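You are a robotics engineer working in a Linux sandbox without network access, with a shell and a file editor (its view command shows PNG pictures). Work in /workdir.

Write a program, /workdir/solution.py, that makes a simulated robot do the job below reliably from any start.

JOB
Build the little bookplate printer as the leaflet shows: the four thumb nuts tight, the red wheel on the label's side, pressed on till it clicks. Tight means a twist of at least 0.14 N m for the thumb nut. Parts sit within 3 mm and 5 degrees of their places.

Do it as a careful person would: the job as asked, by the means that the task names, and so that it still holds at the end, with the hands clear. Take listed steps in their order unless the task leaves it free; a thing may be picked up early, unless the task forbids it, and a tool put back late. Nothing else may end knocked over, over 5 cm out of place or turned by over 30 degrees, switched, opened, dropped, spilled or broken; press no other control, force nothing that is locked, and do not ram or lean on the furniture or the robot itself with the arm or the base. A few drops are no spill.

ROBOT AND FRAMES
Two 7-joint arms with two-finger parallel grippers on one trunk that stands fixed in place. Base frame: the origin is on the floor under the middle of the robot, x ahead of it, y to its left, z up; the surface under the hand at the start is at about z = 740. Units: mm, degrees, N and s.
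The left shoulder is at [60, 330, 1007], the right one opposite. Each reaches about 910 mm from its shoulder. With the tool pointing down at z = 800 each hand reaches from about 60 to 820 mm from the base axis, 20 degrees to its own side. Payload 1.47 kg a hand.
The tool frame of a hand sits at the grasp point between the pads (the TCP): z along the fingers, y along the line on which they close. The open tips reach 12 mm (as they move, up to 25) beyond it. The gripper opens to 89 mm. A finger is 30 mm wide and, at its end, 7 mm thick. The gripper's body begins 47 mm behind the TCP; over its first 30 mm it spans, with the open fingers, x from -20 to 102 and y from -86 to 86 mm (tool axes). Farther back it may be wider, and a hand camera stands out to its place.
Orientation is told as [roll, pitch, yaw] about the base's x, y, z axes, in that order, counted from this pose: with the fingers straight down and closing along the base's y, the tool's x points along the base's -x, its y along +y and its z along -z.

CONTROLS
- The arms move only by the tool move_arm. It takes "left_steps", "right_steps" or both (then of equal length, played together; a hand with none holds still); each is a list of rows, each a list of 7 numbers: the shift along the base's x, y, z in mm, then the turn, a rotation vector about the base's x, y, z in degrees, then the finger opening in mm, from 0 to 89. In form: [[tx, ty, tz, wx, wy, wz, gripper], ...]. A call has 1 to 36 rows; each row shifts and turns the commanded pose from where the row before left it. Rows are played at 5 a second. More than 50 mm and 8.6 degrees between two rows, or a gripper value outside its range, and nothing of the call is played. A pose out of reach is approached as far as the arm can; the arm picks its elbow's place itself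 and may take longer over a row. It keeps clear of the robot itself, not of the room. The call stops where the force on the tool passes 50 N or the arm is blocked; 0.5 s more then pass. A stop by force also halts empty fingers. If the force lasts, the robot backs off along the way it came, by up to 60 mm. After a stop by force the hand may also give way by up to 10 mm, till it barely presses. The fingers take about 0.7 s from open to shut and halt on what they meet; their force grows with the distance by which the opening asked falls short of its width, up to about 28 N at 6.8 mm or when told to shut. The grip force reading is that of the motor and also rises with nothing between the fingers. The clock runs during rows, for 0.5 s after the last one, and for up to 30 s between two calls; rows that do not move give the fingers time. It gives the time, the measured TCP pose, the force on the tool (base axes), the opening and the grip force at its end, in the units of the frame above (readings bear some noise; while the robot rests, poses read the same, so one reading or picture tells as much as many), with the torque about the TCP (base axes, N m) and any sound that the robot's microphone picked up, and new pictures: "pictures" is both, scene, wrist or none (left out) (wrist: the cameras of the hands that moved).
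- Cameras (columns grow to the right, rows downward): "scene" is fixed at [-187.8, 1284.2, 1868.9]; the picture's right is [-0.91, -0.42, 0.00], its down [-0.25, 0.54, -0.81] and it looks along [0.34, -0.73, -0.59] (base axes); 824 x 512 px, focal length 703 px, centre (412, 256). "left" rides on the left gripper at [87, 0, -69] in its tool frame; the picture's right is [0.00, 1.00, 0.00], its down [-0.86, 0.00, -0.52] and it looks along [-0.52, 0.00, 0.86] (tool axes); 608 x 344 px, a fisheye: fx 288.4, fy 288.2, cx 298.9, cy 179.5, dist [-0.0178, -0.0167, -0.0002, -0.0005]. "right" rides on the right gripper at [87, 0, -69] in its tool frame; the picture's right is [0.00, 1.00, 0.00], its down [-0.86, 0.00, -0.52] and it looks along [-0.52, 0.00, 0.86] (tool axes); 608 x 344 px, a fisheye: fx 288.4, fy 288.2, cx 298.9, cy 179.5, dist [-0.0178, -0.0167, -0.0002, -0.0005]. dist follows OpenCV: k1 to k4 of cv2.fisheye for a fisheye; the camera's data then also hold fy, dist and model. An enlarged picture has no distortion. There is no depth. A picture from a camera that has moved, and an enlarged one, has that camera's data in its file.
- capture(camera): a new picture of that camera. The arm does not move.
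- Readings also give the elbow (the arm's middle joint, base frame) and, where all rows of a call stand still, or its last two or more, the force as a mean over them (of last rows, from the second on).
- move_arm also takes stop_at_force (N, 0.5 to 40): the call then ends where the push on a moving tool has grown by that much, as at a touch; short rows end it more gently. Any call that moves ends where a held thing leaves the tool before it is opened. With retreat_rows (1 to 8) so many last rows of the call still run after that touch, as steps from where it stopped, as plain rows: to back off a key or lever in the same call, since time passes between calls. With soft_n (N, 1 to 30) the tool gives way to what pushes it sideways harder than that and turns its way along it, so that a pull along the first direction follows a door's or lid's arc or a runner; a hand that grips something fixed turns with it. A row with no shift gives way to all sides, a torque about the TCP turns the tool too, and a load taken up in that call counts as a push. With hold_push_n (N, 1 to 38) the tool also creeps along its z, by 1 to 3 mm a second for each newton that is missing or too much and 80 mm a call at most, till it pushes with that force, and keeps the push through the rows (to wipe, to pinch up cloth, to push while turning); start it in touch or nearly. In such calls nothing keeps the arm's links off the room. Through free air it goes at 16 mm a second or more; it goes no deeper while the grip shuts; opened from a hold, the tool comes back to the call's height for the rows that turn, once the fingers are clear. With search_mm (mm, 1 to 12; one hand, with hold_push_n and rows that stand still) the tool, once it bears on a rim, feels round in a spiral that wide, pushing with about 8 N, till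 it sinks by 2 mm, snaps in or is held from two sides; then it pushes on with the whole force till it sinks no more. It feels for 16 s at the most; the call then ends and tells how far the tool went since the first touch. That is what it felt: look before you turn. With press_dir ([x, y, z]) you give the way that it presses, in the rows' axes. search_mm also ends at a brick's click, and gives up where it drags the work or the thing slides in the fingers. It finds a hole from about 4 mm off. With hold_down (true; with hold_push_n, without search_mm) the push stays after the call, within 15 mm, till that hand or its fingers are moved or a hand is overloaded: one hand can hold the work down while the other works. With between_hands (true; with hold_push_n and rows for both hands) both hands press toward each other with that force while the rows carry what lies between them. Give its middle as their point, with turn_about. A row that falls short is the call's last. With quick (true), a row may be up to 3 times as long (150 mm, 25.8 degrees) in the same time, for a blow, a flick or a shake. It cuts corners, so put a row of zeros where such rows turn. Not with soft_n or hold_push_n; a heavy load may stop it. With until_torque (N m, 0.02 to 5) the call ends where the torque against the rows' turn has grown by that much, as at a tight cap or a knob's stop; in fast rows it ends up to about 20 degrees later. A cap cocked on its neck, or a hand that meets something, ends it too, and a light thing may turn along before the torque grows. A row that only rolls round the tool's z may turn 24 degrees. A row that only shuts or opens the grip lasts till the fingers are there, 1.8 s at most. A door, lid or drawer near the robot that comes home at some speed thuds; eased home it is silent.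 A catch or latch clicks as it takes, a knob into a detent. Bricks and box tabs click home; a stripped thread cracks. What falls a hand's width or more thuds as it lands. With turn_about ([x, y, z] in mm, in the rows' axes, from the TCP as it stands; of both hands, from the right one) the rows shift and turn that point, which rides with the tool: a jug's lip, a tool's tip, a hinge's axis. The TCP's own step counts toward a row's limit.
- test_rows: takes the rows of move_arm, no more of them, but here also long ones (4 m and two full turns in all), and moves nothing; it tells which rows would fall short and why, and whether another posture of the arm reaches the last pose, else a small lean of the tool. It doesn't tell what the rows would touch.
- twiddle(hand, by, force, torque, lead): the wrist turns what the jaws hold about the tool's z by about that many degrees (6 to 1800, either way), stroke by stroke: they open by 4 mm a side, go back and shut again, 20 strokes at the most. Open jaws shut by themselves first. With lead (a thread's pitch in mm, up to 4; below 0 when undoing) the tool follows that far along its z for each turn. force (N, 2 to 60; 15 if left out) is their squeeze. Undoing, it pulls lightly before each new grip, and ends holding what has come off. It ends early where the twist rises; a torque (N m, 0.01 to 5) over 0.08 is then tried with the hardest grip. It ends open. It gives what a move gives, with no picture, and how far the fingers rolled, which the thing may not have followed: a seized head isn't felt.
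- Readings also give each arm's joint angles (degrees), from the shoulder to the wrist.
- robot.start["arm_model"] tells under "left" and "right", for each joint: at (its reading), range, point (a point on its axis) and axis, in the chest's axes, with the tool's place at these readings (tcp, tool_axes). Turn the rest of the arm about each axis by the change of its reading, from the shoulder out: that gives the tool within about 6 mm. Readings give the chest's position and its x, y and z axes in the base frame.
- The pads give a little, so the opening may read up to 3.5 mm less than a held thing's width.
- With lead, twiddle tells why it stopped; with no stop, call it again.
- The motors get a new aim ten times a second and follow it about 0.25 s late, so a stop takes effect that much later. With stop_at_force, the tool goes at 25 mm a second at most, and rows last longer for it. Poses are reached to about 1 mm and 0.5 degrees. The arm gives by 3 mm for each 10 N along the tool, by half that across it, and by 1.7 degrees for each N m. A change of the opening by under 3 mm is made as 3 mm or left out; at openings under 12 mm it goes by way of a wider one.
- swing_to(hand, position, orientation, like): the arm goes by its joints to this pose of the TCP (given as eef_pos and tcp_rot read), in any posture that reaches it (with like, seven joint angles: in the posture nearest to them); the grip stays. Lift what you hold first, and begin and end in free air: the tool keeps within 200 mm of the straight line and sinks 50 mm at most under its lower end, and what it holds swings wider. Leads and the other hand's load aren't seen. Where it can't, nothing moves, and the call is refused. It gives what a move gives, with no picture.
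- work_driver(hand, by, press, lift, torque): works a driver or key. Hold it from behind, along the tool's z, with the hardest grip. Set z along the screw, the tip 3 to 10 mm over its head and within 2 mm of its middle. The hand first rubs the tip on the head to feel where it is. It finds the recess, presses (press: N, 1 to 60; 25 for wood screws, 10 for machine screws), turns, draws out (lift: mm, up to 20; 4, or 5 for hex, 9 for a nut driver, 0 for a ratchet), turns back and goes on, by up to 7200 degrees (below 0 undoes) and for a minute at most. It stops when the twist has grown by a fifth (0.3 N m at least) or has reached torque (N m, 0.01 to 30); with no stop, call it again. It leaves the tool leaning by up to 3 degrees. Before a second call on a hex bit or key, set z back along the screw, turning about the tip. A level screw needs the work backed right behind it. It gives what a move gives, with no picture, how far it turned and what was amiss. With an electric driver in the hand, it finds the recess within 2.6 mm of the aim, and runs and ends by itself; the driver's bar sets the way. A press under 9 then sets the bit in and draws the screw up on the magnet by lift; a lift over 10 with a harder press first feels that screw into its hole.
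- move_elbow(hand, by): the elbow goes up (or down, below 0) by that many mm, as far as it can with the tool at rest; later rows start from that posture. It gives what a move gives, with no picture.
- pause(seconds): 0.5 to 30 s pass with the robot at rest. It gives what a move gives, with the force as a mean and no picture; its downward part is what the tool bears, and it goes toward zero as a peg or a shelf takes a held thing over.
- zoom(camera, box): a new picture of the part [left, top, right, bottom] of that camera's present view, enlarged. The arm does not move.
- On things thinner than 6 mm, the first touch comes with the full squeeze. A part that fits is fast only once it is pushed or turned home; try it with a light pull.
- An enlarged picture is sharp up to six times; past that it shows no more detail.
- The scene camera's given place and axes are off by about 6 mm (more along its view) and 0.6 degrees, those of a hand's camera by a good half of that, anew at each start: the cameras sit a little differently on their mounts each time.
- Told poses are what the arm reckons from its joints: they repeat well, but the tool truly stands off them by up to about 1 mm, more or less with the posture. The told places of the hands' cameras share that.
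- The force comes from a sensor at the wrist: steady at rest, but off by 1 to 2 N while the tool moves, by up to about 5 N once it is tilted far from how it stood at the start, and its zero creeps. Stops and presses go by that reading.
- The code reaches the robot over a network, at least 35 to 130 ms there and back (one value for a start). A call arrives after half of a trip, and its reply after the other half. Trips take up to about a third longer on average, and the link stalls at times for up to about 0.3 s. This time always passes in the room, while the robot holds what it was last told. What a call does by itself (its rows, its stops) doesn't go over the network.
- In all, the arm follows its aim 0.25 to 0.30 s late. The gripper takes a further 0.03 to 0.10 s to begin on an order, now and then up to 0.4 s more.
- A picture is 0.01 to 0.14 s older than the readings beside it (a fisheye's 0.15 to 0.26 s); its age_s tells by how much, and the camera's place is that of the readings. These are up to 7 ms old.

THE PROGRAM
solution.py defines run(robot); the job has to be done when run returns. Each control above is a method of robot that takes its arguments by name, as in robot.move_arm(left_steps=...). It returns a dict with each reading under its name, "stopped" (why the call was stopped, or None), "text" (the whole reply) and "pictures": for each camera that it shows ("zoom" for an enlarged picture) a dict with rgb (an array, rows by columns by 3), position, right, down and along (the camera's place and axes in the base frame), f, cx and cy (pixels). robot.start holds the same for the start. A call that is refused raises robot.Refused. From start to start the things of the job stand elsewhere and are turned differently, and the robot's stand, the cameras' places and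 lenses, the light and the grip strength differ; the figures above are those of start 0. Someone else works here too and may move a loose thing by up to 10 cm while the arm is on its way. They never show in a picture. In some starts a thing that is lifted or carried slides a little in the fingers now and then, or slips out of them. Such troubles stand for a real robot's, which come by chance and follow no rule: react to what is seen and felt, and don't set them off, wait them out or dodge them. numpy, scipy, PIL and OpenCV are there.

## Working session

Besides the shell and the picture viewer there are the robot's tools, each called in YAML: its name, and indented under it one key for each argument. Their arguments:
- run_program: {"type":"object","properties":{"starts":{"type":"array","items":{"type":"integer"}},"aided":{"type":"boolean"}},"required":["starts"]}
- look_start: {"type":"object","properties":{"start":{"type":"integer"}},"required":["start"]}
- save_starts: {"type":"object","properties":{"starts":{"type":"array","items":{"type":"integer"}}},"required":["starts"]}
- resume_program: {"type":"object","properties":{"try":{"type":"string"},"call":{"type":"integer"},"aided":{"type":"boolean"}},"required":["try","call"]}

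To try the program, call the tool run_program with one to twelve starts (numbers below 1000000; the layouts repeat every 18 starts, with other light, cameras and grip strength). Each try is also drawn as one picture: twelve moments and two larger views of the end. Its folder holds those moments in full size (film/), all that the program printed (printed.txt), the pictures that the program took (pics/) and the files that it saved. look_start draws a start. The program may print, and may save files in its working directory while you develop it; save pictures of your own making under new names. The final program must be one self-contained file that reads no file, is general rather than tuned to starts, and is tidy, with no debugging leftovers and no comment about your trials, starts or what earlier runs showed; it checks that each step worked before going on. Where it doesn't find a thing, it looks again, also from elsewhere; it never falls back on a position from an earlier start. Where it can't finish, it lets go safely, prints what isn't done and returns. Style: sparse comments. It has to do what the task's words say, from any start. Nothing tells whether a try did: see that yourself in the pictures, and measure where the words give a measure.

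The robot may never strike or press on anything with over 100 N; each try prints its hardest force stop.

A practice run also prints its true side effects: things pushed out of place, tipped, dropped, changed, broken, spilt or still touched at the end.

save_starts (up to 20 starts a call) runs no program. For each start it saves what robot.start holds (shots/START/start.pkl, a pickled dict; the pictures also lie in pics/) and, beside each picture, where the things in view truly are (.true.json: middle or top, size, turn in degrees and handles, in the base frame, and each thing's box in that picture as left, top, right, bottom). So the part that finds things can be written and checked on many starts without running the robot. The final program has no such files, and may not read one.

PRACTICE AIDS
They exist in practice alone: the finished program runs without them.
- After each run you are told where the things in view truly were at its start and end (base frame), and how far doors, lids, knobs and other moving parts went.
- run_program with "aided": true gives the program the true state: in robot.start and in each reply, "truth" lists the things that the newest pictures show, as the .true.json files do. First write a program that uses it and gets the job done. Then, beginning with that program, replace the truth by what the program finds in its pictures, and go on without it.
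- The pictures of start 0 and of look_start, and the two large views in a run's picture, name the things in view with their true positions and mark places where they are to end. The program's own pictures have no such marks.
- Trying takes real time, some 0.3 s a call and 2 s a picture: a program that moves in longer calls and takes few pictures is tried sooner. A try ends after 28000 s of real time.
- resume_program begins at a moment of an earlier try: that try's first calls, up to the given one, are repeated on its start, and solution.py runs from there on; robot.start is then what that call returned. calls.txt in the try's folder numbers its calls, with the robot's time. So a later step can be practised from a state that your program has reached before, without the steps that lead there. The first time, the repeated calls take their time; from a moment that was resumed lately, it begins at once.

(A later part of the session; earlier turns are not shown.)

View /workdir/tmp/m_b.png

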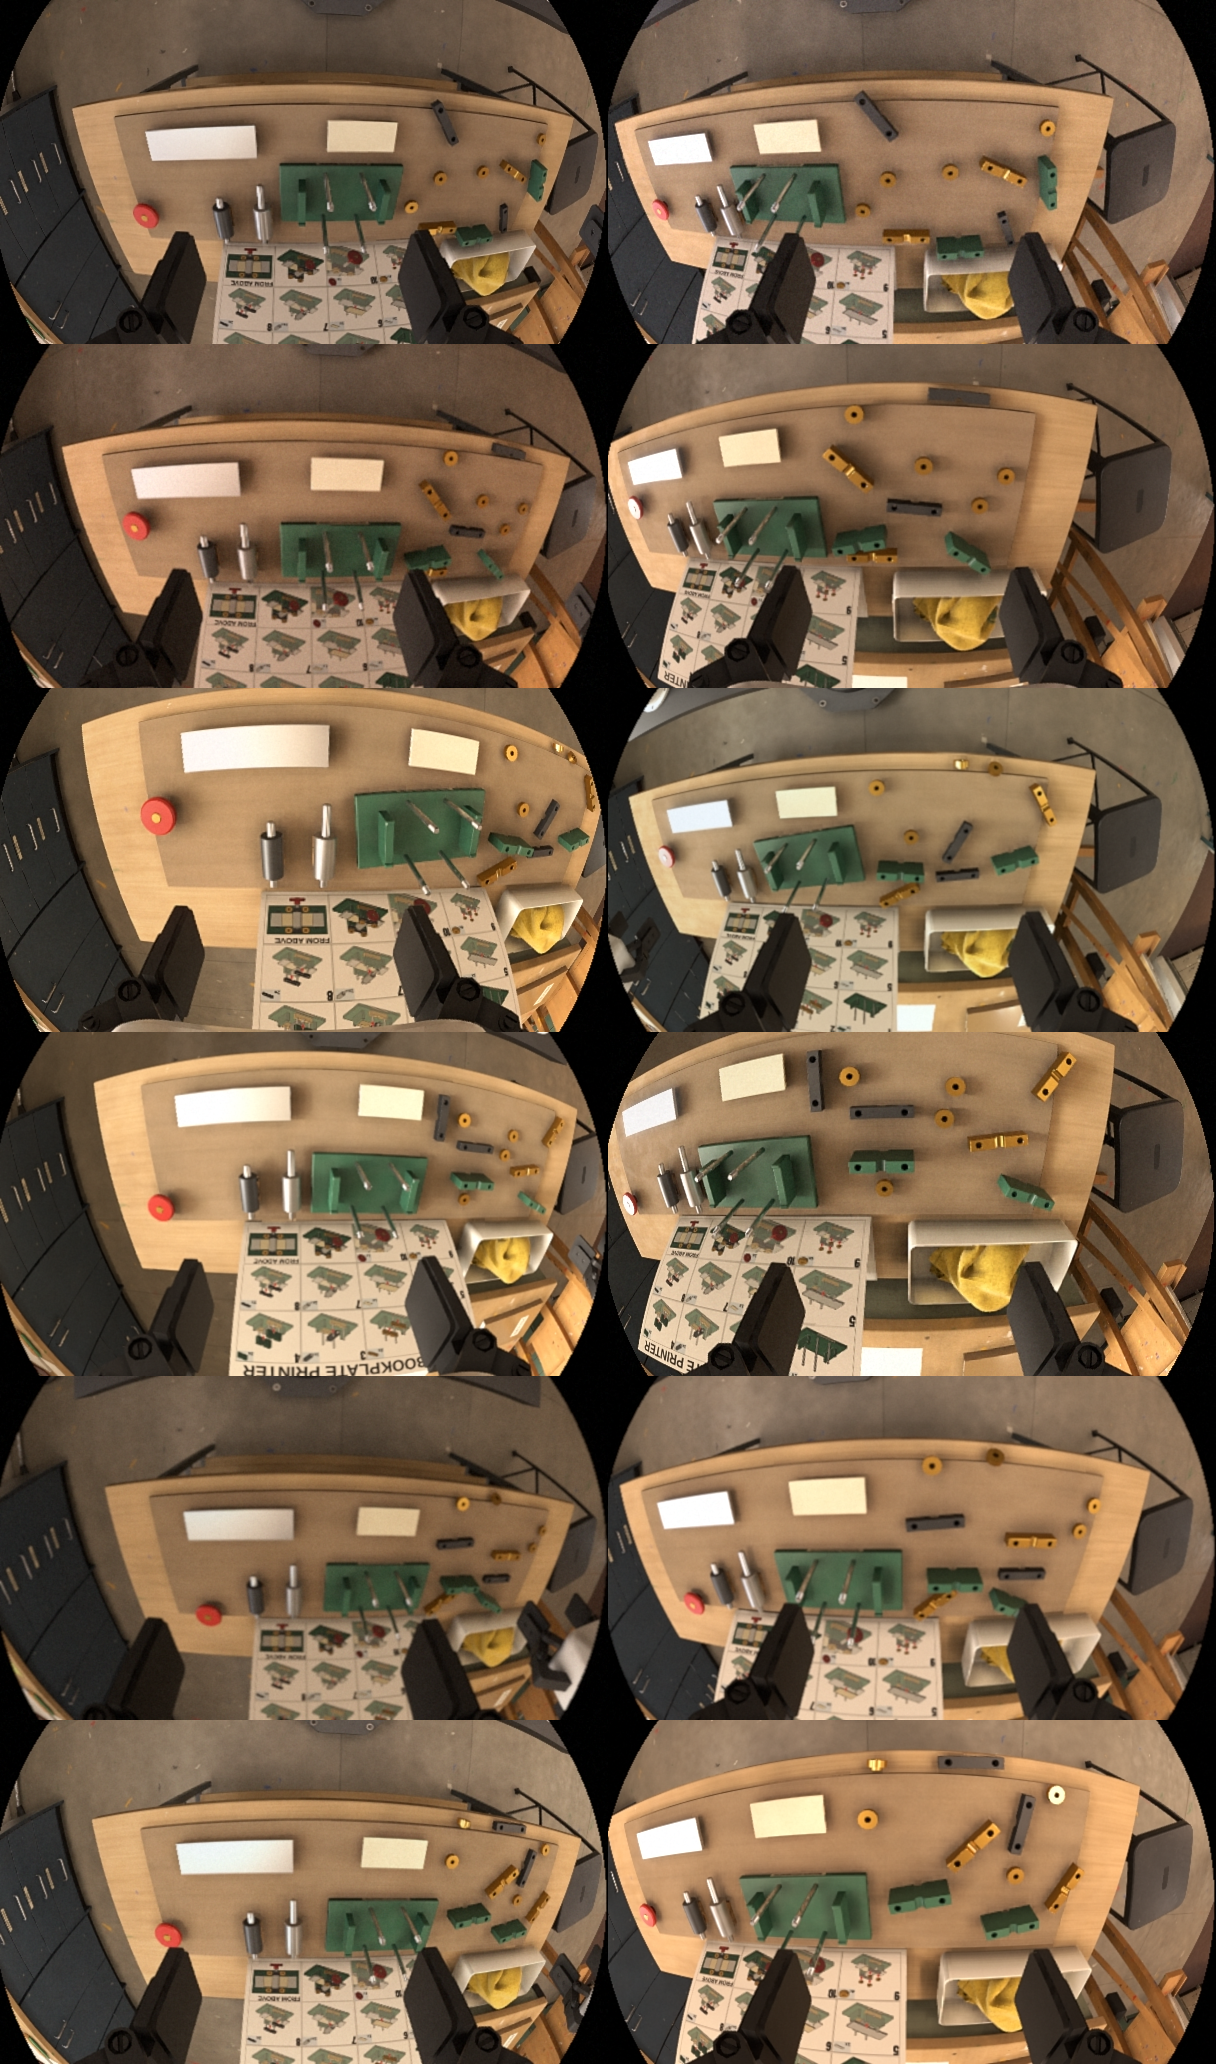

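```bash
cd /workdir && python3 -c "
import pickle
for s in range(18):
    d=pickle.load(open(f'shots/{s}/start.pkl','rb'))
    print(s,d['left_eef_pos'],d['left_tcp_rot'],d['right_eef_pos'],d['right_tcp_rot'],d['chest position'],d['left_joint angles'],d['right_joint angles'], d['scene'] if 'scene' in d else '', d['pictures']['scene']['position'], d['pictures']['left']['f'],d['pictures']['left']['cx'],d['pictures']['left']['cy'],d['pictures']['left']['dist'])
"
```

```text
0 [369.4, 130.4, 1093.4] [0.0, 0.0, 0.0] [396.8, -237.4, 1068.9] [-0.1, 0.0, 0.0] [0.1, -0.0, 1006.9] [53.8, -22.3, -16.7, 117.1, -6.3, 84.4, -141.0] [76.4, -39.1, -43.2, 123.0, -25.7, 88.0, -138.8]  [-187.8 1284.2 1868.9] 288.4 298.9 179.5 [-0.0178 -0.0167 -0.0002 -0.0005]
1 [374.8, 112.9, 1134.9] [0.0, 0.0, 0.0] [340.7, -192.9, 1146.0] [0.0, 0.0, 0.0] [0.1, -0.1, 1007.1] [51.3, -17.6, -13.3, 106.7, -4.0, 90.5, -141.5] [65.3, -34.2, -25.1, 114.3, -13.9, 97.1, -137.7]  [  44.3  791.8 1239.4] 288.4 298.9 179.5 [-0.0178 -0.0167 -0.0002 -0.0005]
2 [420.7, 193.7, 1080.4] [0.0, -0.1, 0.0] [365.8, -139.3, 1122.6] [0.0, 0.1, 0.0] [-0.1, 0.0, 1007.0] [79.6, -28.6, -45.4, 115.9, -20.1, 85.4, -140.3] [61.8, -23.9, -22.6, 112.6, -8.9, 89.8, -138.9]  [  15.9 -126.8 2168. ] 288.4 298.9 179.5 [-0.0178 -0.0167 -0.0002 -0.0005]
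3 [361.4, 151.3, 1090.1] [0.0, 0.0, 0.1] [448.1, -115.8, 1043.7] [0.0, 0.0, 0.0] [-0.1, -0.0, 1006.9] [62.9, -27.7, -24.4, 120.3, -11.1, 85.3, -138.0] [37.1, -7.1, -7.7, 112.0, -1.0, 75.1, -150.3]  [ 105.6  881.3 1185.4] 288.4 298.9 179.5 [-0.0178 -0.0167 -0.0002 -0.0005]
4 [468.7, 349.6, 1036.5] [0.0, 0.0, 0.0] [456.7, -72.2, 1040.6] [0.0, 0.0, 0.0] [0.1, 0.0, 1007.1] [65.5, -27.9, -56.0, 118.6, -23.3, 78.8, -162.4] [29.0, -1.2, 4.0, 106.1, 0.1, 75.1, -147.1]  [  27.3  951.9 1222.1] 288.4 298.9 179.5 [-0.0178 -0.0167 -0.0002 -0.0005]
5 [344.2, 187.7, 1142.6] [0.0, 0.0, 0.0] [379.4, -97.6, 1124.1] [0.0, -0.1, 0.1] [0.0, 0.0, 1007.1] [68.1, -34.0, -26.8, 114.3, -14.7, 96.5, -136.4] [52.3, -15.7, -13.4, 106.9, -3.6, 88.3, -140.6]  [ 281.5  -21.  1836.9] 288.4 298.9 179.5 [-0.0178 -0.0167 -0.0002 -0.0005]
6 [369.9, 129.6, 1078.9] [0.0, 0.0, 0.1] [357.0, -160.2, 1098.1] [0.0, 0.0, 0.0] [0.1, 0.0, 1007.1] [40.7, -21.4, -6.3, 119.6, -2.3, 81.6, -144.8] [64.1, -29.6, -25.2, 119.9, -12.2, 87.3, -137.6]  [ 224.7 -241.6 1861.2] 288.4 298.9 179.5 [-0.0178 -0.0167 -0.0002 -0.0005]
7 [425.5, 182.4, 1066.9] [0.0, 0.0, 0.0] [367.9, -135.1, 1091.9] [-0.1, 0.0, 0.1] [0.0, 0.0, 1006.9] [58.8, -19.7, -30.8, 117.3, -10.1, 80.0, -148.7] [59.1, -23.8, -20.9, 117.9, -8.4, 84.6, -139.4]  [  28.1 -119.3 2148.5] 288.4 298.9 179.5 [-0.0178 -0.0167 -0.0002 -0.0005]
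8 [325.0, 218.3, 1147.4] [0.0, 0.0, 0.0] [434.7, -157.7, 1050.5] [-0.1, 0.0, 0.1] [0.2, 0.0, 1007.0] [66.7, -40.1, -25.6, 116.8, -16.4, 100.0, -136.3] [84.1, -22.0, -50.0, 116.3, -17.1, 78.7, -140.5]  [  68.7   59.8 1831.1] 288.4 298.9 179.5 [-0.0178 -0.0167 -0.0002 -0.0005]
9 [414.3, 206.7, 1067.7] [0.0, 0.0, 0.0] [358.4, -157.7, 1141.4] [0.0, 0.0, -0.1] [-0.1, 0.2, 1007.0] [37.7, -21.1, -15.2, 120.5, -5.5, 79.9, -155.6] [64.3, -27.0, -24.4, 111.0, -10.8, 93.8, -138.3]  [  -73.2 -1211.   1308.1] 288.4 298.9 179.5 [-0.0178 -0.0167 -0.0002 -0.0005]
10 [394.1, 242.3, 1059.0] [0.0, 0.0, 0.0] [319.0, -30.2, 1144.4] [0.0, 0.0, 0.0] [0.0, 0.1, 1007.0] [52.6, -30.8, -29.1, 126.3, -14.6, 81.5, -150.8] [40.2, -14.1, 7.4, 102.3, 1.8, 91.7, -132.5]  [ 213.2  264.2 1852.1] 288.4 298.9 179.5 [-0.0178 -0.0167 -0.0002 -0.0005]
11 [435.0, 156.6, 1050.7] [0.0, 0.0, -0.1] [355.9, -164.1, 1110.7] [-0.1, 0.0, -0.1] [0.1, -0.1, 1006.9] [82.5, -21.0, -48.9, 116.1, -16.0, 78.5, -141.2] [63.2, -29.6, -24.4, 117.9, -11.8, 89.5, -138.1]  [  11.5 -211.8 2158.8] 288.4 298.9 179.5 [-0.0178 -0.0167 -0.0002 -0.0005]
12 [403.4, 226.3, 1084.5] [0.0, 0.1, 0.0] [438.9, -145.7, 1061.5] [0.0, 0.0, 0.0] [0.1, 0.1, 1006.9] [84.1, -39.9, -46.4, 118.5, -27.6, 91.4, -135.4] [82.9, -18.4, -48.9, 113.0, -14.0, 79.7, -142.0]  [ 174.9  419.3 2119.5] 288.4 298.9 179.5 [-0.0178 -0.0167 -0.0002 -0.0005]
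13 [340.8, 313.1, 1142.4] [0.0, -0.1, 0.0] [390.0, -40.9, 1090.9] [0.1, -0.1, -0.1] [-0.0, -0.1, 1007.1] [65.9, -48.9, -32.7, 117.6, -24.9, 104.9, -143.8] [35.7, -7.7, 5.1, 105.0, 0.7, 82.6, -139.3]  [ 219.    80.3 1841.8] 288.4 298.9 179.5 [-0.0178 -0.0167 -0.0002 -0.0005]
14 [425.2, 182.2, 1059.7] [0.0, 0.0, 0.0] [359.2, -155.5, 1125.7] [0.0, 0.0, 0.0] [-0.0, 0.3, 1007.0] [39.0, -17.2, -14.5, 118.6, -4.3, 78.1, -154.0] [64.9, -27.6, -25.0, 114.0, -11.3, 91.3, -137.8]  [ 125.1  932.9 1141.9] 288.4 298.9 179.5 [-0.0178 -0.0167 -0.0002 -0.0005]
15 [349.2, 178.0, 1122.1] [0.0, 0.0, 0.0] [367.5, -136.0, 1101.6] [0.0, 0.0, 0.0] [0.1, -0.2, 1007.1] [63.7, -32.0, -24.7, 117.4, -12.8, 92.1, -138.0] [58.7, -23.7, -20.5, 116.3, -8.1, 86.1, -139.6]  [ 296.6  138.7 1828.5] 288.4 298.9 179.5 [-0.0178 -0.0167 -0.0002 -0.0005]
16 [352.6, 299.6, 1124.8] [0.0, 0.1, 0.0] [388.1, -50.5, 1099.6] [0.0, 0.0, 0.0] [0.1, -0.1, 1006.9] [57.5, -43.1, -30.6, 120.2, -20.5, 98.2, -148.9] [36.6, -8.9, 3.4, 104.8, 0.5, 84.1, -140.1]  [ 254.9   61.4 1870.8] 288.4 298.9 179.5 [-0.0178 -0.0167 -0.0002 -0.0005]
17 [391.7, 247.1, 1051.3] [0.1, 0.0, 0.0] [444.4, -130.0, 1051.8] [0.0, 0.0, 0.0] [0.0, 0.0, 1006.9] [66.7, -37.1, -38.9, 127.4, -22.5, 83.7, -143.5] [57.4, -10.2, -27.4, 112.7, -4.8, 76.4, -148.4]  [  87.4  287.8 2170.3] 288.4 298.9 179.5 [-0.0178 -0.0167 -0.0002 -0.0005]
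```

```bash
cd /workdir && cat > solution.py <<'EOF'
import numpy as np, pickle, math
from scipy.spatial.transform import Rotation as Rot

def run(robot):
    st = robot.start
    def goto(hand, pos, rpy=None, r=None, gap=89):
        cur = state[hand+'_eef_pos']; rot = state[hand+'_tcp_rot']
        R0 = Rot.from_euler('xyz', rot, degrees=True); R1 = Rot.from_euler('xyz', rpy, degrees=True)
        w = np.degrees((R1*R0.inv()).as_rotvec()); d = np.array(pos)-cur
        n = int(max(1, math.ceil(np.linalg.norm(d)/40), math.ceil(np.linalg.norm(w)/8)))
        rows = [list(d/n)+list(w/n)+[gap]]*n
        r = robot.move_arm(**{hand+'_steps': rows}, pictures='none')
        state.update(r)
        print(r['text'])
        return r
    state = dict(st)
    goto('left', [369, 300, 1093], [0,0,0])
    goto('right', [520, -100, 1060], [0,0,0])
    r = robot.capture(camera='right')
    print(r.keys(), r['text'])
    for box in ([150,170,450,340],):
        r = robot.zoom(camera='right', box=box)
        print(r['text'], {k:(v.shape if k=='rgb' else v) for k,v in r['pictures']['zoom'].items()})
    goto('right', [560, -100, 1080], [0,-55,0])
    r = robot.capture(camera='right')
    for box in ([150,20,450,200],[150,100,450,280]):
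        r = robot.zoom(camera='right', box=box)
        print(r['text'], {k:(v.shape if k=='rgb' else v) for k,v in r['pictures']['zoom'].items()})
EOF
```

```text
(no output)
```

run_program:
  starts: [0]
  aided: true

```text
start 0: the program ran to its end; ended at 8 s after 8 calls; force stops 0; side effects: none; picture: runs/002_start0/film.png
truly, at the start (base frame, mm): printer base middle [535.0, -60.0, 805.0], turned -90.0 degrees; lower bearing middle [535.0, 78.0, 760.0], turned -171.0 degrees; lower bearing middle [446.0, 288.0, 760.0], turned -40.0 degrees; side block middle [585.0, 245.0, 772.0], turned -90.0 degrees; side block middle [383.0, 89.0, 772.0], turned 55.0 degrees; bearing cap middle [398.0, 392.0, 748.0], turned -1.0 degrees; bearing cap middle [504.0, 150.0, 757.0], turned -45.0 degrees; short roller middle [550.0, -300.0, 767.0], turned -90.0 degrees; long roller middle [537.0, -225.0, 767.0], turned -90.0 degrees; bed plate middle [395.0, -320.0, 761.0], turned -90.0 degrees; felt pad middle [388.0, -60.0, 759.0], turned -90.0 degrees; thumb nut middle [441.0, 48.0, 755.0], turned -90.0 degrees; thumb nut middle [353.0, 168.0, 755.0], turned -169.0 degrees; thumb nut middle [332.0, 295.0, 750.0], turned -38.0 degrees; thumb nut middle [575.0, 338.0, 755.0], turned 65.0 degrees; hand wheel middle [600.0, -422.0, 763.0], turned 67.0 degrees
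truly, at the end (base frame, mm): printer base middle [535.0, -60.0, 805.0], turned -90.0 degrees; lower bearing middle [535.0, 78.0, 760.0], turned -171.0 degrees; lower bearing middle [446.0, 288.0, 760.0], turned -40.0 degrees; side block middle [585.0, 245.0, 772.0], turned -90.0 degrees; side block middle [383.0, 89.0, 772.0], turned 55.0 degrees; bearing cap middle [398.0, 392.0, 748.0], turned -1.0 degrees; bearing cap middle [504.0, 150.0, 757.0], turned -45.0 degrees; short roller middle [550.0, -300.0, 767.0], turned -90.0 degrees; long roller middle [537.0, -225.0, 767.0], turned -90.0 degrees; bed plate middle [395.0, -320.0, 761.0], turned -90.0 degrees; felt pad middle [388.0, -60.0, 759.0], turned -90.0 degrees; thumb nut middle [441.0, 48.0, 755.0], turned -90.0 degrees; thumb nut middle [353.0, 168.0, 755.0], turned -169.0 degrees; thumb nut middle [332.0, 295.0, 750.0], turned -38.0 degrees; thumb nut middle [575.0, 338.0, 755.0], turned 65.0 degrees; hand wheel middle [600.0, -422.0, 763.0], turned 67.0 degrees
.0], [-0.0001, 1.0, 0.0001], [0.0, -0.0001, 1.0]]
clock: 4.2
left_eef_pos: [368.6, 299.9, 1092.4]
left_tcp_rot: [0.0, 0.0, 0.0]
left_force: [0.0, 0.0, 0.2]
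left_moment: [0.0, 0.01, -0.01]
left_finger_gap: 88.7
left_finger_force: 0.2
left_joint angles: [45.3, -37.9, -26.8, 125.2, -16.1, 89.6, -156.3]
left_elbow: [-24.1, 447.9, 1267.2]
right_eef_pos: [519.7, -100.4, 1061.0]
right_tcp_rot: [-0.1, 0.0, 0.0]
right_force: [0.4, -0.1, 0.1]
right_moment: [0.02, 0.06, 0.01]
right_finger_gap: 88.7
right_finger_force: 0.1
right_joint angles: [85.7, 15.5, -68.2, 92.8, 14.5, 81.6, -163.9]
right_elbow: [116.1, -237.0, 1284.1]
right joints allow a turn about the tool's z of: [360.0, -10.0]
chest position: [0.1, -0.0, 1006.9]
chest axes: [[1.0, 0.0, 0.0], [0.0, 1.0, 0.0], [0.0, 0.0, 1.0]]
dict_keys(['stopped', 'text', 'taken', 'truth', 'pictures']) taken
1.58 times; it has an f, cx and cy of its own {'position': array([ 434.6, -100.4, 1130.1]), 'right': array([-7.0e-04,  1.0e+00, -1.4e-03]), 'down': array([0.8569, 0.0013, 0.5154]), 'along': array([ 5.154e-01, -8.000e-04, -8.569e-01]), 'f': 454.6, 'cx': 300.9, 'cy': 149.1, 'age_s': 0.154, 'rgb': (608, 608, 3)}
clock: 7.2
left_eef_pos: [368.6, 300.0, 1092.4]
left_tcp_rot: [0.0, 0.0, 0.0]
left_force: [0.1, -0.1, 0.1]
left_moment: [0.01, 0.01, -0.01]
left_finger_gap: 88.7
left_finger_force: 0.0
left_joint angles: [45.2, -37.9, -26.8, 125.2, -16.1, 89.6, -156.3]
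left_elbow: [-24.1, 447.9, 1267.2]
right_eef_pos: [560.5, -99.1, 1078.9]
right_tcp_rot: [0.2, -54.7, -0.3]
right_force: [-0.4, 0.2, -0.8]
right_moment: [-0.03, -0.12, 0.0]
right_finger_gap: 88.7
right_finger_force: 0.2
right_joint angles: [79.5, -17.0, -45.4, 128.4, -78.0, 36.6, -93.5]
right_elbow: [88.1, -386.0, 1298.2]
right joints allow a turn about the tool's z of: [270.0, -80.0]
chest position: [0.1, -0.0, 1006.9]
chest axes: [[1.0, 0.0, 0.0], [0.0, 1.0, 0.0], [0.0, 0.0, 1.0]]
1.58 times; it has an f, cx and cy of its own {'position': array([ 455.6,  -99.1, 1047.9]), 'right': array([0.0018, 1.    , 0.0012]), 'down': array([ 0.0738, -0.0014,  0.9973]), 'along': array([ 0.9973, -0.0017, -0.0738]), 'f': 455.5, 'cx': 300.9, 'cy': 447.9, 'age_s': 0.156, 'rgb': (608, 608, 3)}
1.73 times; it has an f, cx and cy of its own {'position': array([ 455.6,  -99.1, 1047.9]), 'right': array([0.0018, 1.    , 0.0012]), 'down': array([ 0.0738, -0.0014,  0.9973]), 'along': array([ 0.9973, -0.0017, -0.0738]), 'f': 499.4, 'cx': 301.0, 'cy': 280.8, 'age_s': 0.156, 'rgb': (608, 608, 3)}
```

```bash
cd /workdir && ls -R runs/002_start0; cat runs/002_start0/calls.txt
```

```text
runs/002_start0:
calls.txt
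film
film.png
pics
printed.txt
solution.py

runs/002_start0/film:
00_0s.png
01_0s.png
02_0s.png
03_7s.png
04_7s.png
05_7s.png
06_7s.png
07_7s.png
08_7s.png
09_8s.png
10_8s.png
11_8s.png

runs/002_start0/pics:
000_left.json
000_left.png
000_right.json
000_right.png
000_scene.json
000_scene.png
003_right.json
003_right.png
004_zoom.json
004_zoom.png
007_right.json
007_right.png
008_zoom.json
008_zoom.png
009_zoom.json
009_zoom.png
1 1.8 s move_arm
2 4.2 s move_arm
3 4.3 s capture
4 4.4 s zoom
5 7.2 s move_arm
6 7.3 s capture
7 7.4 s zoom
8 7.5 s zoom
```

View /workdir/runs/002_start0/film.png

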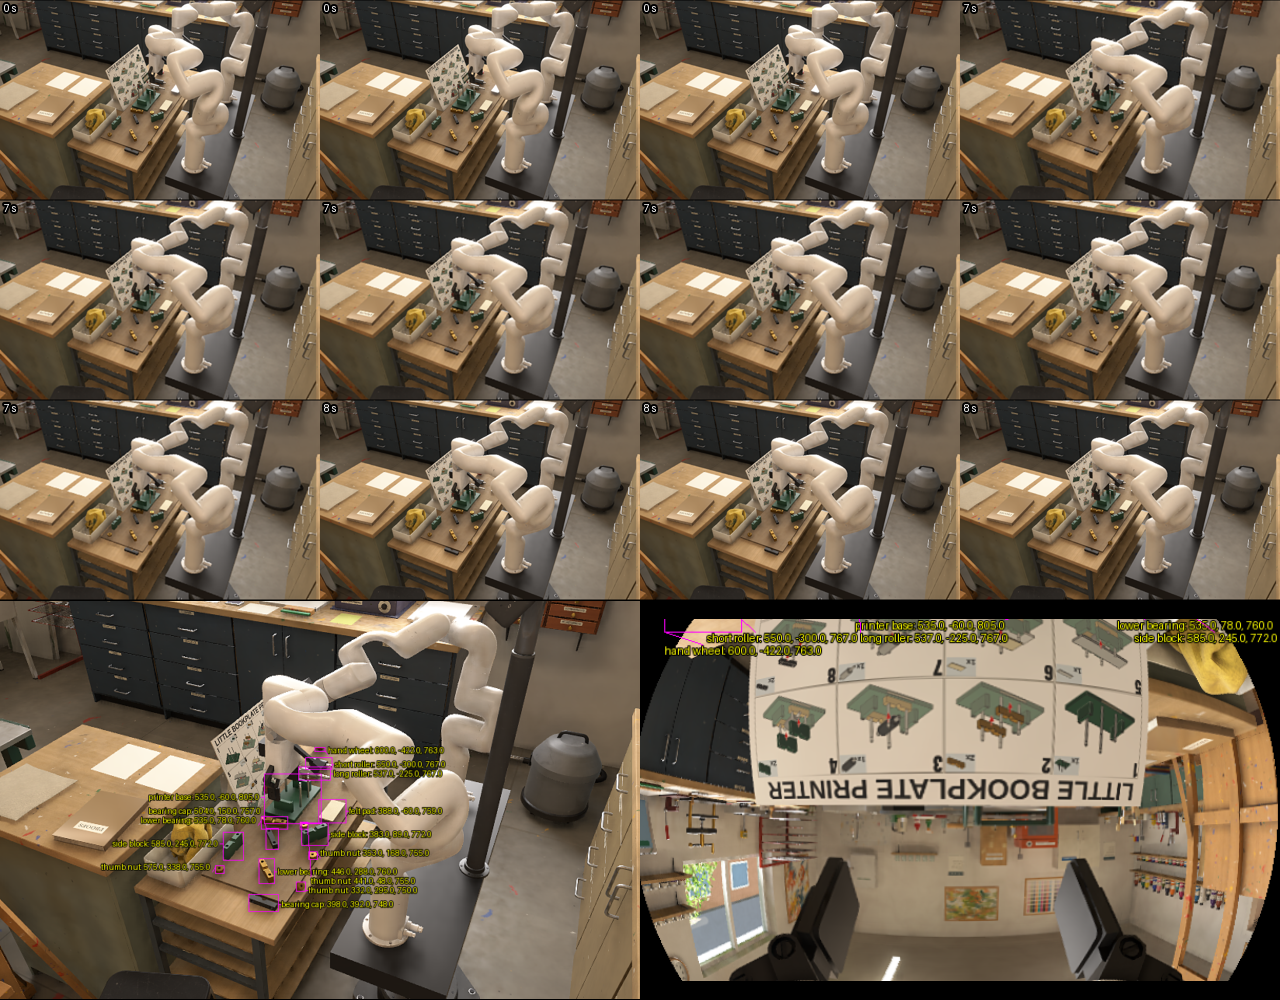

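```bash
cd /workdir && cat > dev_common.py <<'EOF'
import numpy as np, pickle, math, cv2
from scipy.spatial.transform import Rotation as Rot

def proj(p, P):
    d = np.asarray(P, float) - p['position']
    x, y, z = d @ p['right'], d @ p['down'], d @ p['along']
    if 'dist' in p:
        r = np.hypot(x, y) + 1e-9; t = np.arctan2(r, z); k = p['dist']
        td = t*(1+k[0]*t**2+k[1]*t**4+k[2]*t**6+k[3]*t**8)
        return np.stack([p['cx']+p['f']*td*x/r, p['cy']+p['fy']*td*y/r], -1)
    return np.stack([p['cx']+p['f']*x/z, p['cy']+p['f']*y/z], -1)

class B:
    def __init__(s, robot):
        s.r = robot; s.state = dict(robot.start)
    def goto(s, hand, pos, rpy=(0,0,0), gap=89, **kw):
        cur = s.state[hand+'_eef_pos']; rot = s.state[hand+'_tcp_rot']
        R0 = Rot.from_euler('xyz', rot, degrees=True); R1 = Rot.from_euler('xyz', rpy, degrees=True)
        w = np.degrees((R1*R0.inv()).as_rotvec()); d = np.array(pos)-cur
        n = int(max(1, math.ceil(np.linalg.norm(d)/40), math.ceil(np.linalg.norm(w)/8)))
        rows = [list(d/n)+list(w/n)+[gap]]*n
        r = s.r.move_arm(**{hand+'_steps': rows}, pictures='none', **kw)
        s.state.update(r)
        print(hand, r[hand+'_eef_pos'], r[hand+'_tcp_rot'], r[hand+'_force'], r[hand+'_finger_gap'], r['stopped'], r[hand+'_joint angles'])
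        return r
    def zoom_at(s, hand, P, half, name):
        p = s.r.capture(camera=hand)['pictures'][hand]
        u, v = proj(p, P)
        z = s.r.zoom(camera=hand, box=[int(max(0,u-half)), int(max(0,v-half)), int(min(608,u+half)), int(min(344,v+half))])['pictures']['zoom']
        cv2.imwrite(name+'.png', z['rgb'][::-1, ::-1, ::-1])
        return z
EOF
cat dev_common.py > solution.py; cat >> solution.py <<'EOF'
def run(robot):
    b = B(robot)
    b.goto('left', [369, 300, 1093])
    b.goto('right', [500, -100, 1060], [0,-20,0])
    b.goto('right', [560, -80, 990], [0,-25,0])
    p = robot.capture(camera='right')['pictures']['right']
    cv2.imwrite('full.png', p['rgb'][::-1, ::-1, ::-1])
    for i,u in enumerate(range(120, 460, 90)):
        for j,v in enumerate(range(0, 250, 80)):
            z = robot.zoom(camera='right', box=[u,v,u+110,v+104])['pictures']['zoom']
            cv2.imwrite(f'z_{i}_{j}.png', z['rgb'][::-1, ::-1, ::-1])
EOF
```

```text
(no output)
```

run_program:
  starts: [0]

```text
start 0: the program ran to its end; ended at 7 s after 20 calls; force stops 0; side effects: none; picture: runs/003_start0/film.png
truly, at the start (base frame, mm): printer base middle [535.0, -60.0, 805.0], turned -90.0 degrees; lower bearing middle [535.0, 78.0, 760.0], turned -171.0 degrees; lower bearing middle [446.0, 288.0, 760.0], turned -40.0 degrees; side block middle [585.0, 245.0, 772.0], turned -90.0 degrees; side block middle [383.0, 89.0, 772.0], turned 55.0 degrees; bearing cap middle [398.0, 392.0, 748.0], turned -1.0 degrees; bearing cap middle [504.0, 150.0, 757.0], turned -45.0 degrees; short roller middle [550.0, -300.0, 767.0], turned -90.0 degrees; long roller middle [537.0, -225.0, 767.0], turned -90.0 degrees; bed plate middle [395.0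, -320.0, 761.0], turned -90.0 degrees; felt pad middle [388.0, -60.0, 759.0], turned -90.0 degrees; thumb nut middle [441.0, 48.0, 755.0], turned -90.0 degrees; thumb nut middle [353.0, 168.0, 755.0], turned -169.0 degrees; thumb nut middle [332.0, 295.0, 750.0], turned -38.0 degrees; thumb nut middle [575.0, 338.0, 755.0], turned 65.0 degrees; hand wheel middle [600.0, -422.0, 763.0], turned 67.0 degrees
truly, at the end (base frame, mm): printer base middle [535.0, -60.0, 805.0], turned -90.0 degrees; lower bearing middle [535.0, 78.0, 760.0], turned -171.0 degrees; lower bearing middle [446.0, 288.0, 760.0], turned -40.0 degrees; side block middle [585.0, 245.0, 772.0], turned -90.0 degrees; side block middle [383.0, 89.0, 772.0], turned 55.0 degrees; bearing cap middle [398.0, 392.0, 748.0], turned -1.0 degrees; bearing cap middle [504.0, 150.0, 757.0], turned -45.0 degrees; short roller middle [550.0, -300.0, 767.0], turned -90.0 degrees; long roller middle [537.0, -225.0, 767.0], turned -90.0 degrees; bed plate middle [395.0, -320.0, 761.0], turned -90.0 degrees; felt pad middle [388.0, -60.0, 759.0], turned -90.0 degrees; thumb nut middle [441.0, 48.0, 755.0], turned -90.0 degrees; thumb nut middle [353.0, 168.0, 755.0], turned -169.0 degrees; thumb nut middle [332.0, 295.0, 750.0], turned -38.0 degrees; thumb nut middle [575.0, 338.0, 755.0], turned 65.0 degrees; hand wheel middle [600.0, -422.0, 763.0], turned 67.0 degrees
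left [368.5, 300.1, 1092.3] [-0.1, 0.0, 0.0] [0.1, 0.1, 0.0] 88.7 None [45.2, -37.9, -26.8, 125.2, -16.0, 89.6, -156.4]
right [500.2, -100.1, 1059.6] [-0.2, -19.5, -0.1] [0.3, -0.1, 0.1] 88.7 None [84.8, -14.7, -47.8, 116.7, -26.3, 59.6, -132.7]
right [559.4, -80.1, 990.2] [0.0, -25.2, 0.0] [-0.1, 0.5, -0.5] 88.7 None [83.6, 3.4, -54.5, 118.9, -15.4, 38.0, -139.8]
```

```bash
cd /workdir/runs/003_start0 && ls . && python3 -c "
import cv2,numpy as np
for k,js in enumerate(((3,2),(1,0))):
    rows=[np.hstack([cv2.resize(cv2.imread(f'z_{i}_{j}.png'),(500,500),interpolation=cv2.INTER_AREA) for i in (3,2,1,0)]) for j in js]
    cv2.imwrite(f'/workdir/tmp/leaf{k}.png',np.vstack(rows))
"
```

```text
calls.txt
film
film.png
full.png
pics
printed.txt
solution.py
z_0_0.png
z_0_1.png
z_0_2.png
z_0_3.png
z_1_0.png
z_1_1.png
z_1_2.png
z_1_3.png
z_2_0.png
z_2_1.png
z_2_2.png
z_2_3.png
z_3_0.png
z_3_1.png
z_3_2.png
z_3_3.png
```

View /workdir/runs/003_start0/full.png

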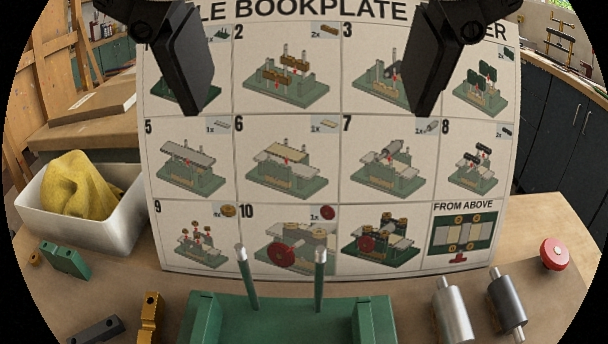

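View /workdir/tmp/leaf0.png

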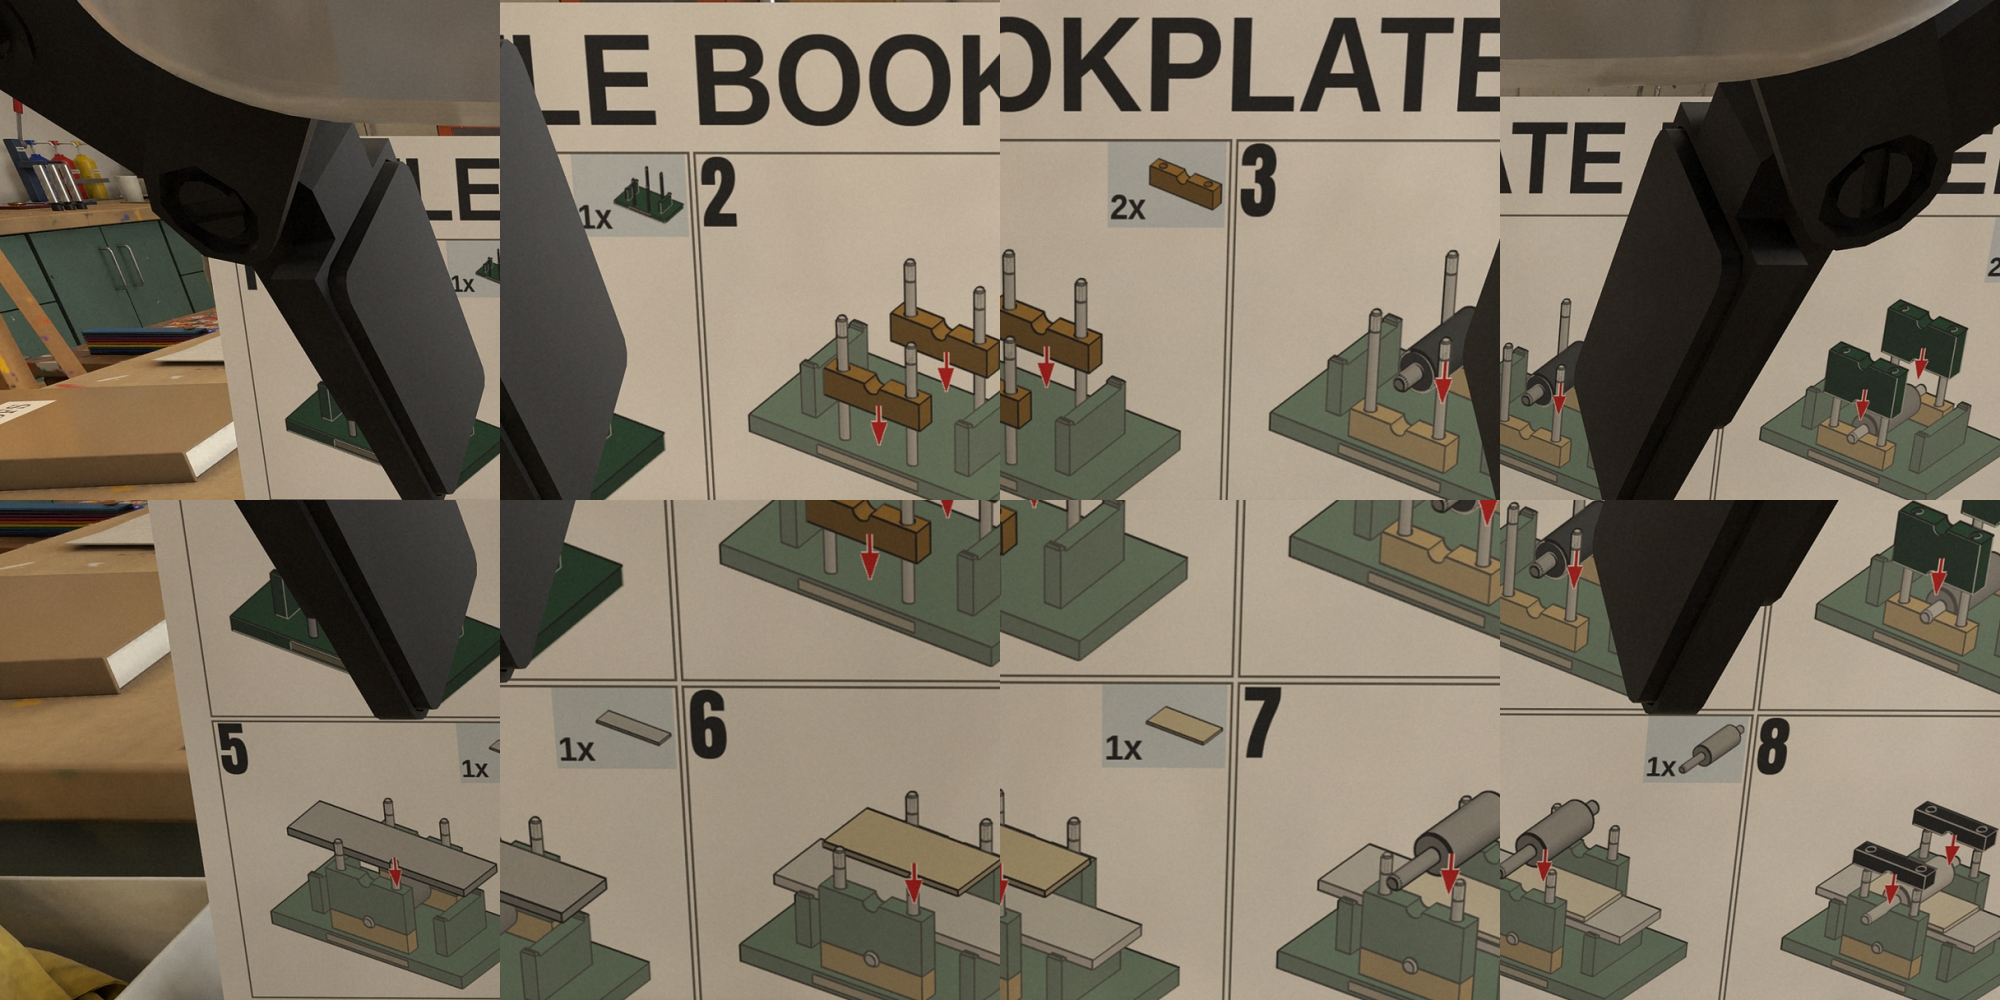

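View /workdir/tmp/leaf1.png

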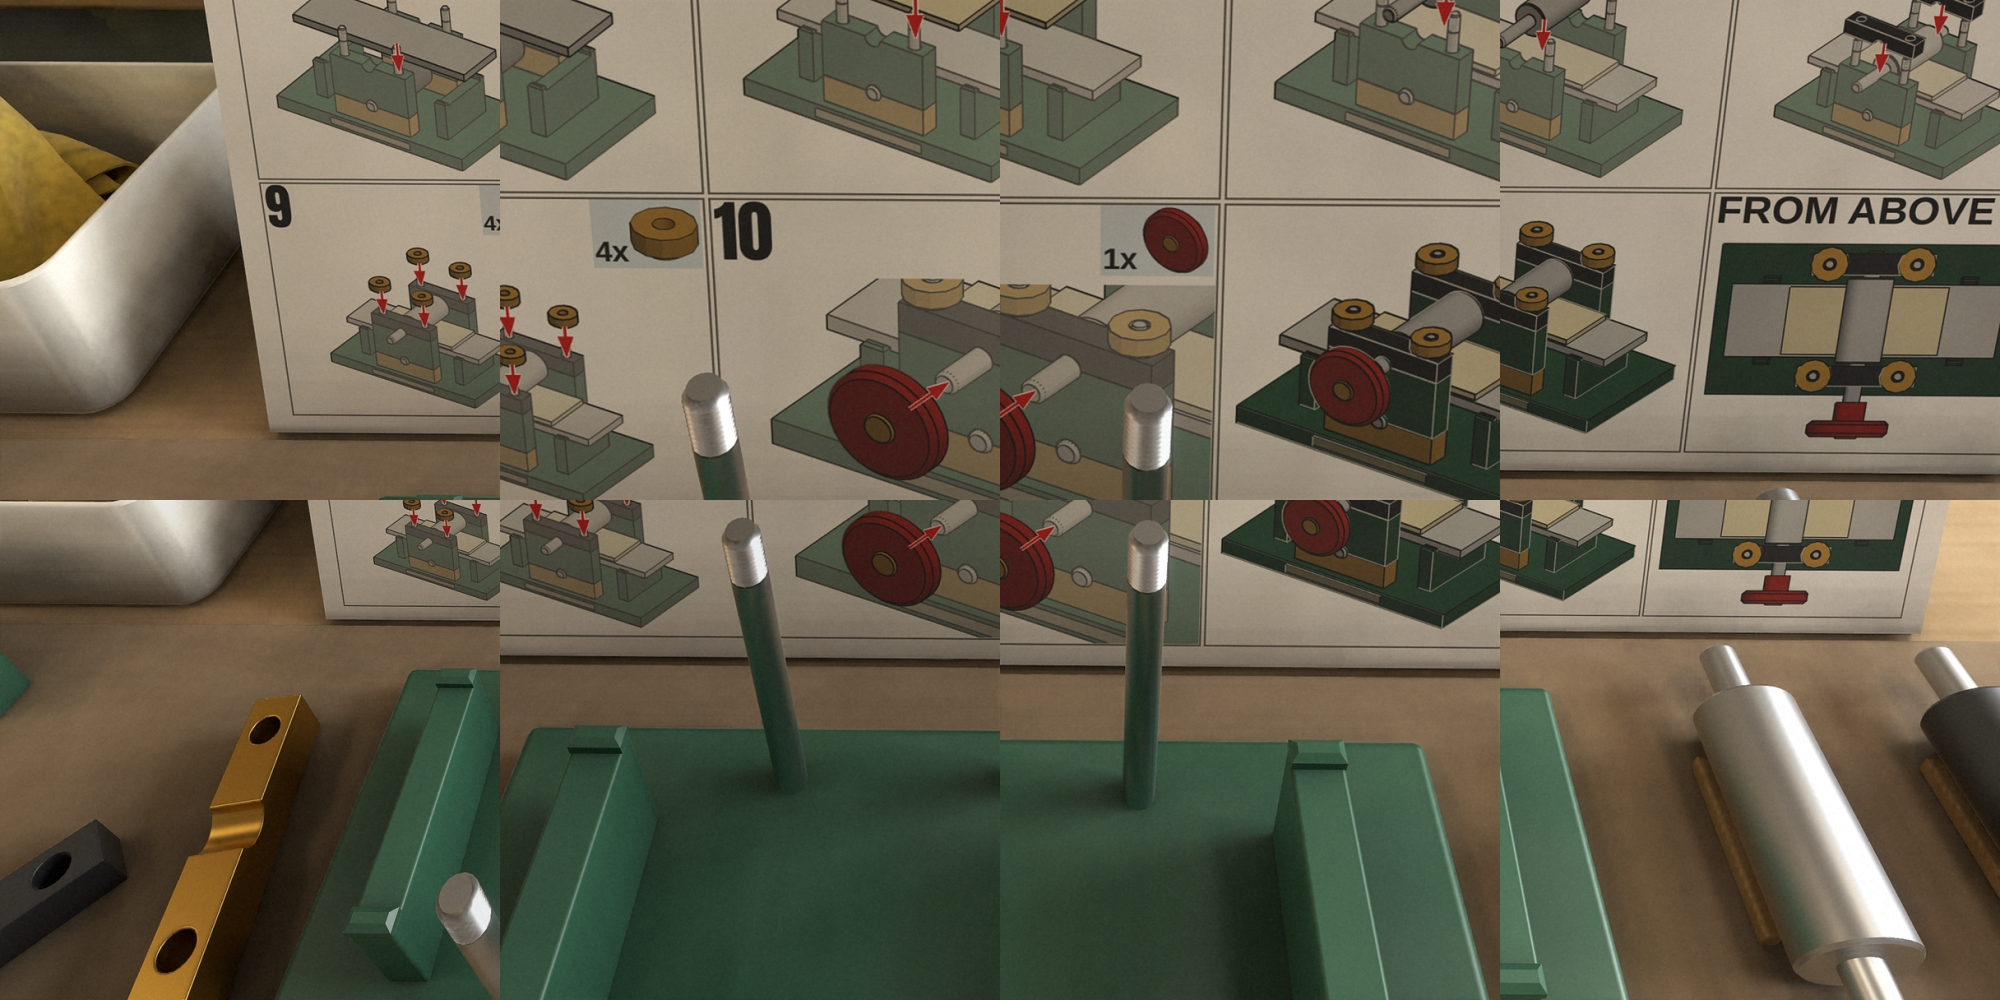

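```bash
cd /workdir && cat dev_common.py > solution.py; cat >> solution.py <<'EOF'
def run(robot):
    b = B(robot)
    T = {}
    print(robot.start['truth'] if 'truth' in robot.start else None)
    tr = robot.start['truth']
    things = tr['things'] if isinstance(tr, dict) else tr
    base = [t for t in things if t['name']=='printer base'][0]
    bx, by, _ = base['centre']
    b.goto('left', [369, 380, 1093])
    b.goto('right', [bx-120, by, 1000], [0,-20,0])
    b.goto('right', [bx-130, by, 860], [0,-40,0])
    b.zoom_at('right', [bx-20,by,790], 130, 'front')
    b.goto('right', [bx-120, by, 1000], [0,-20,0])
    b.goto('right', [bx+80, by, 1000], [0,20,0])
    b.zoom_at('right', [bx,by,790], 130, 'top')
    b.goto('right', [bx, by, 1000], [0,0,0])
    b.goto('right', [bx-20, by-200, 1000], [0,0,70])
    b.zoom_at('right', [bx,by,790], 130, 'side')
EOF
```

```text
(no output)
```

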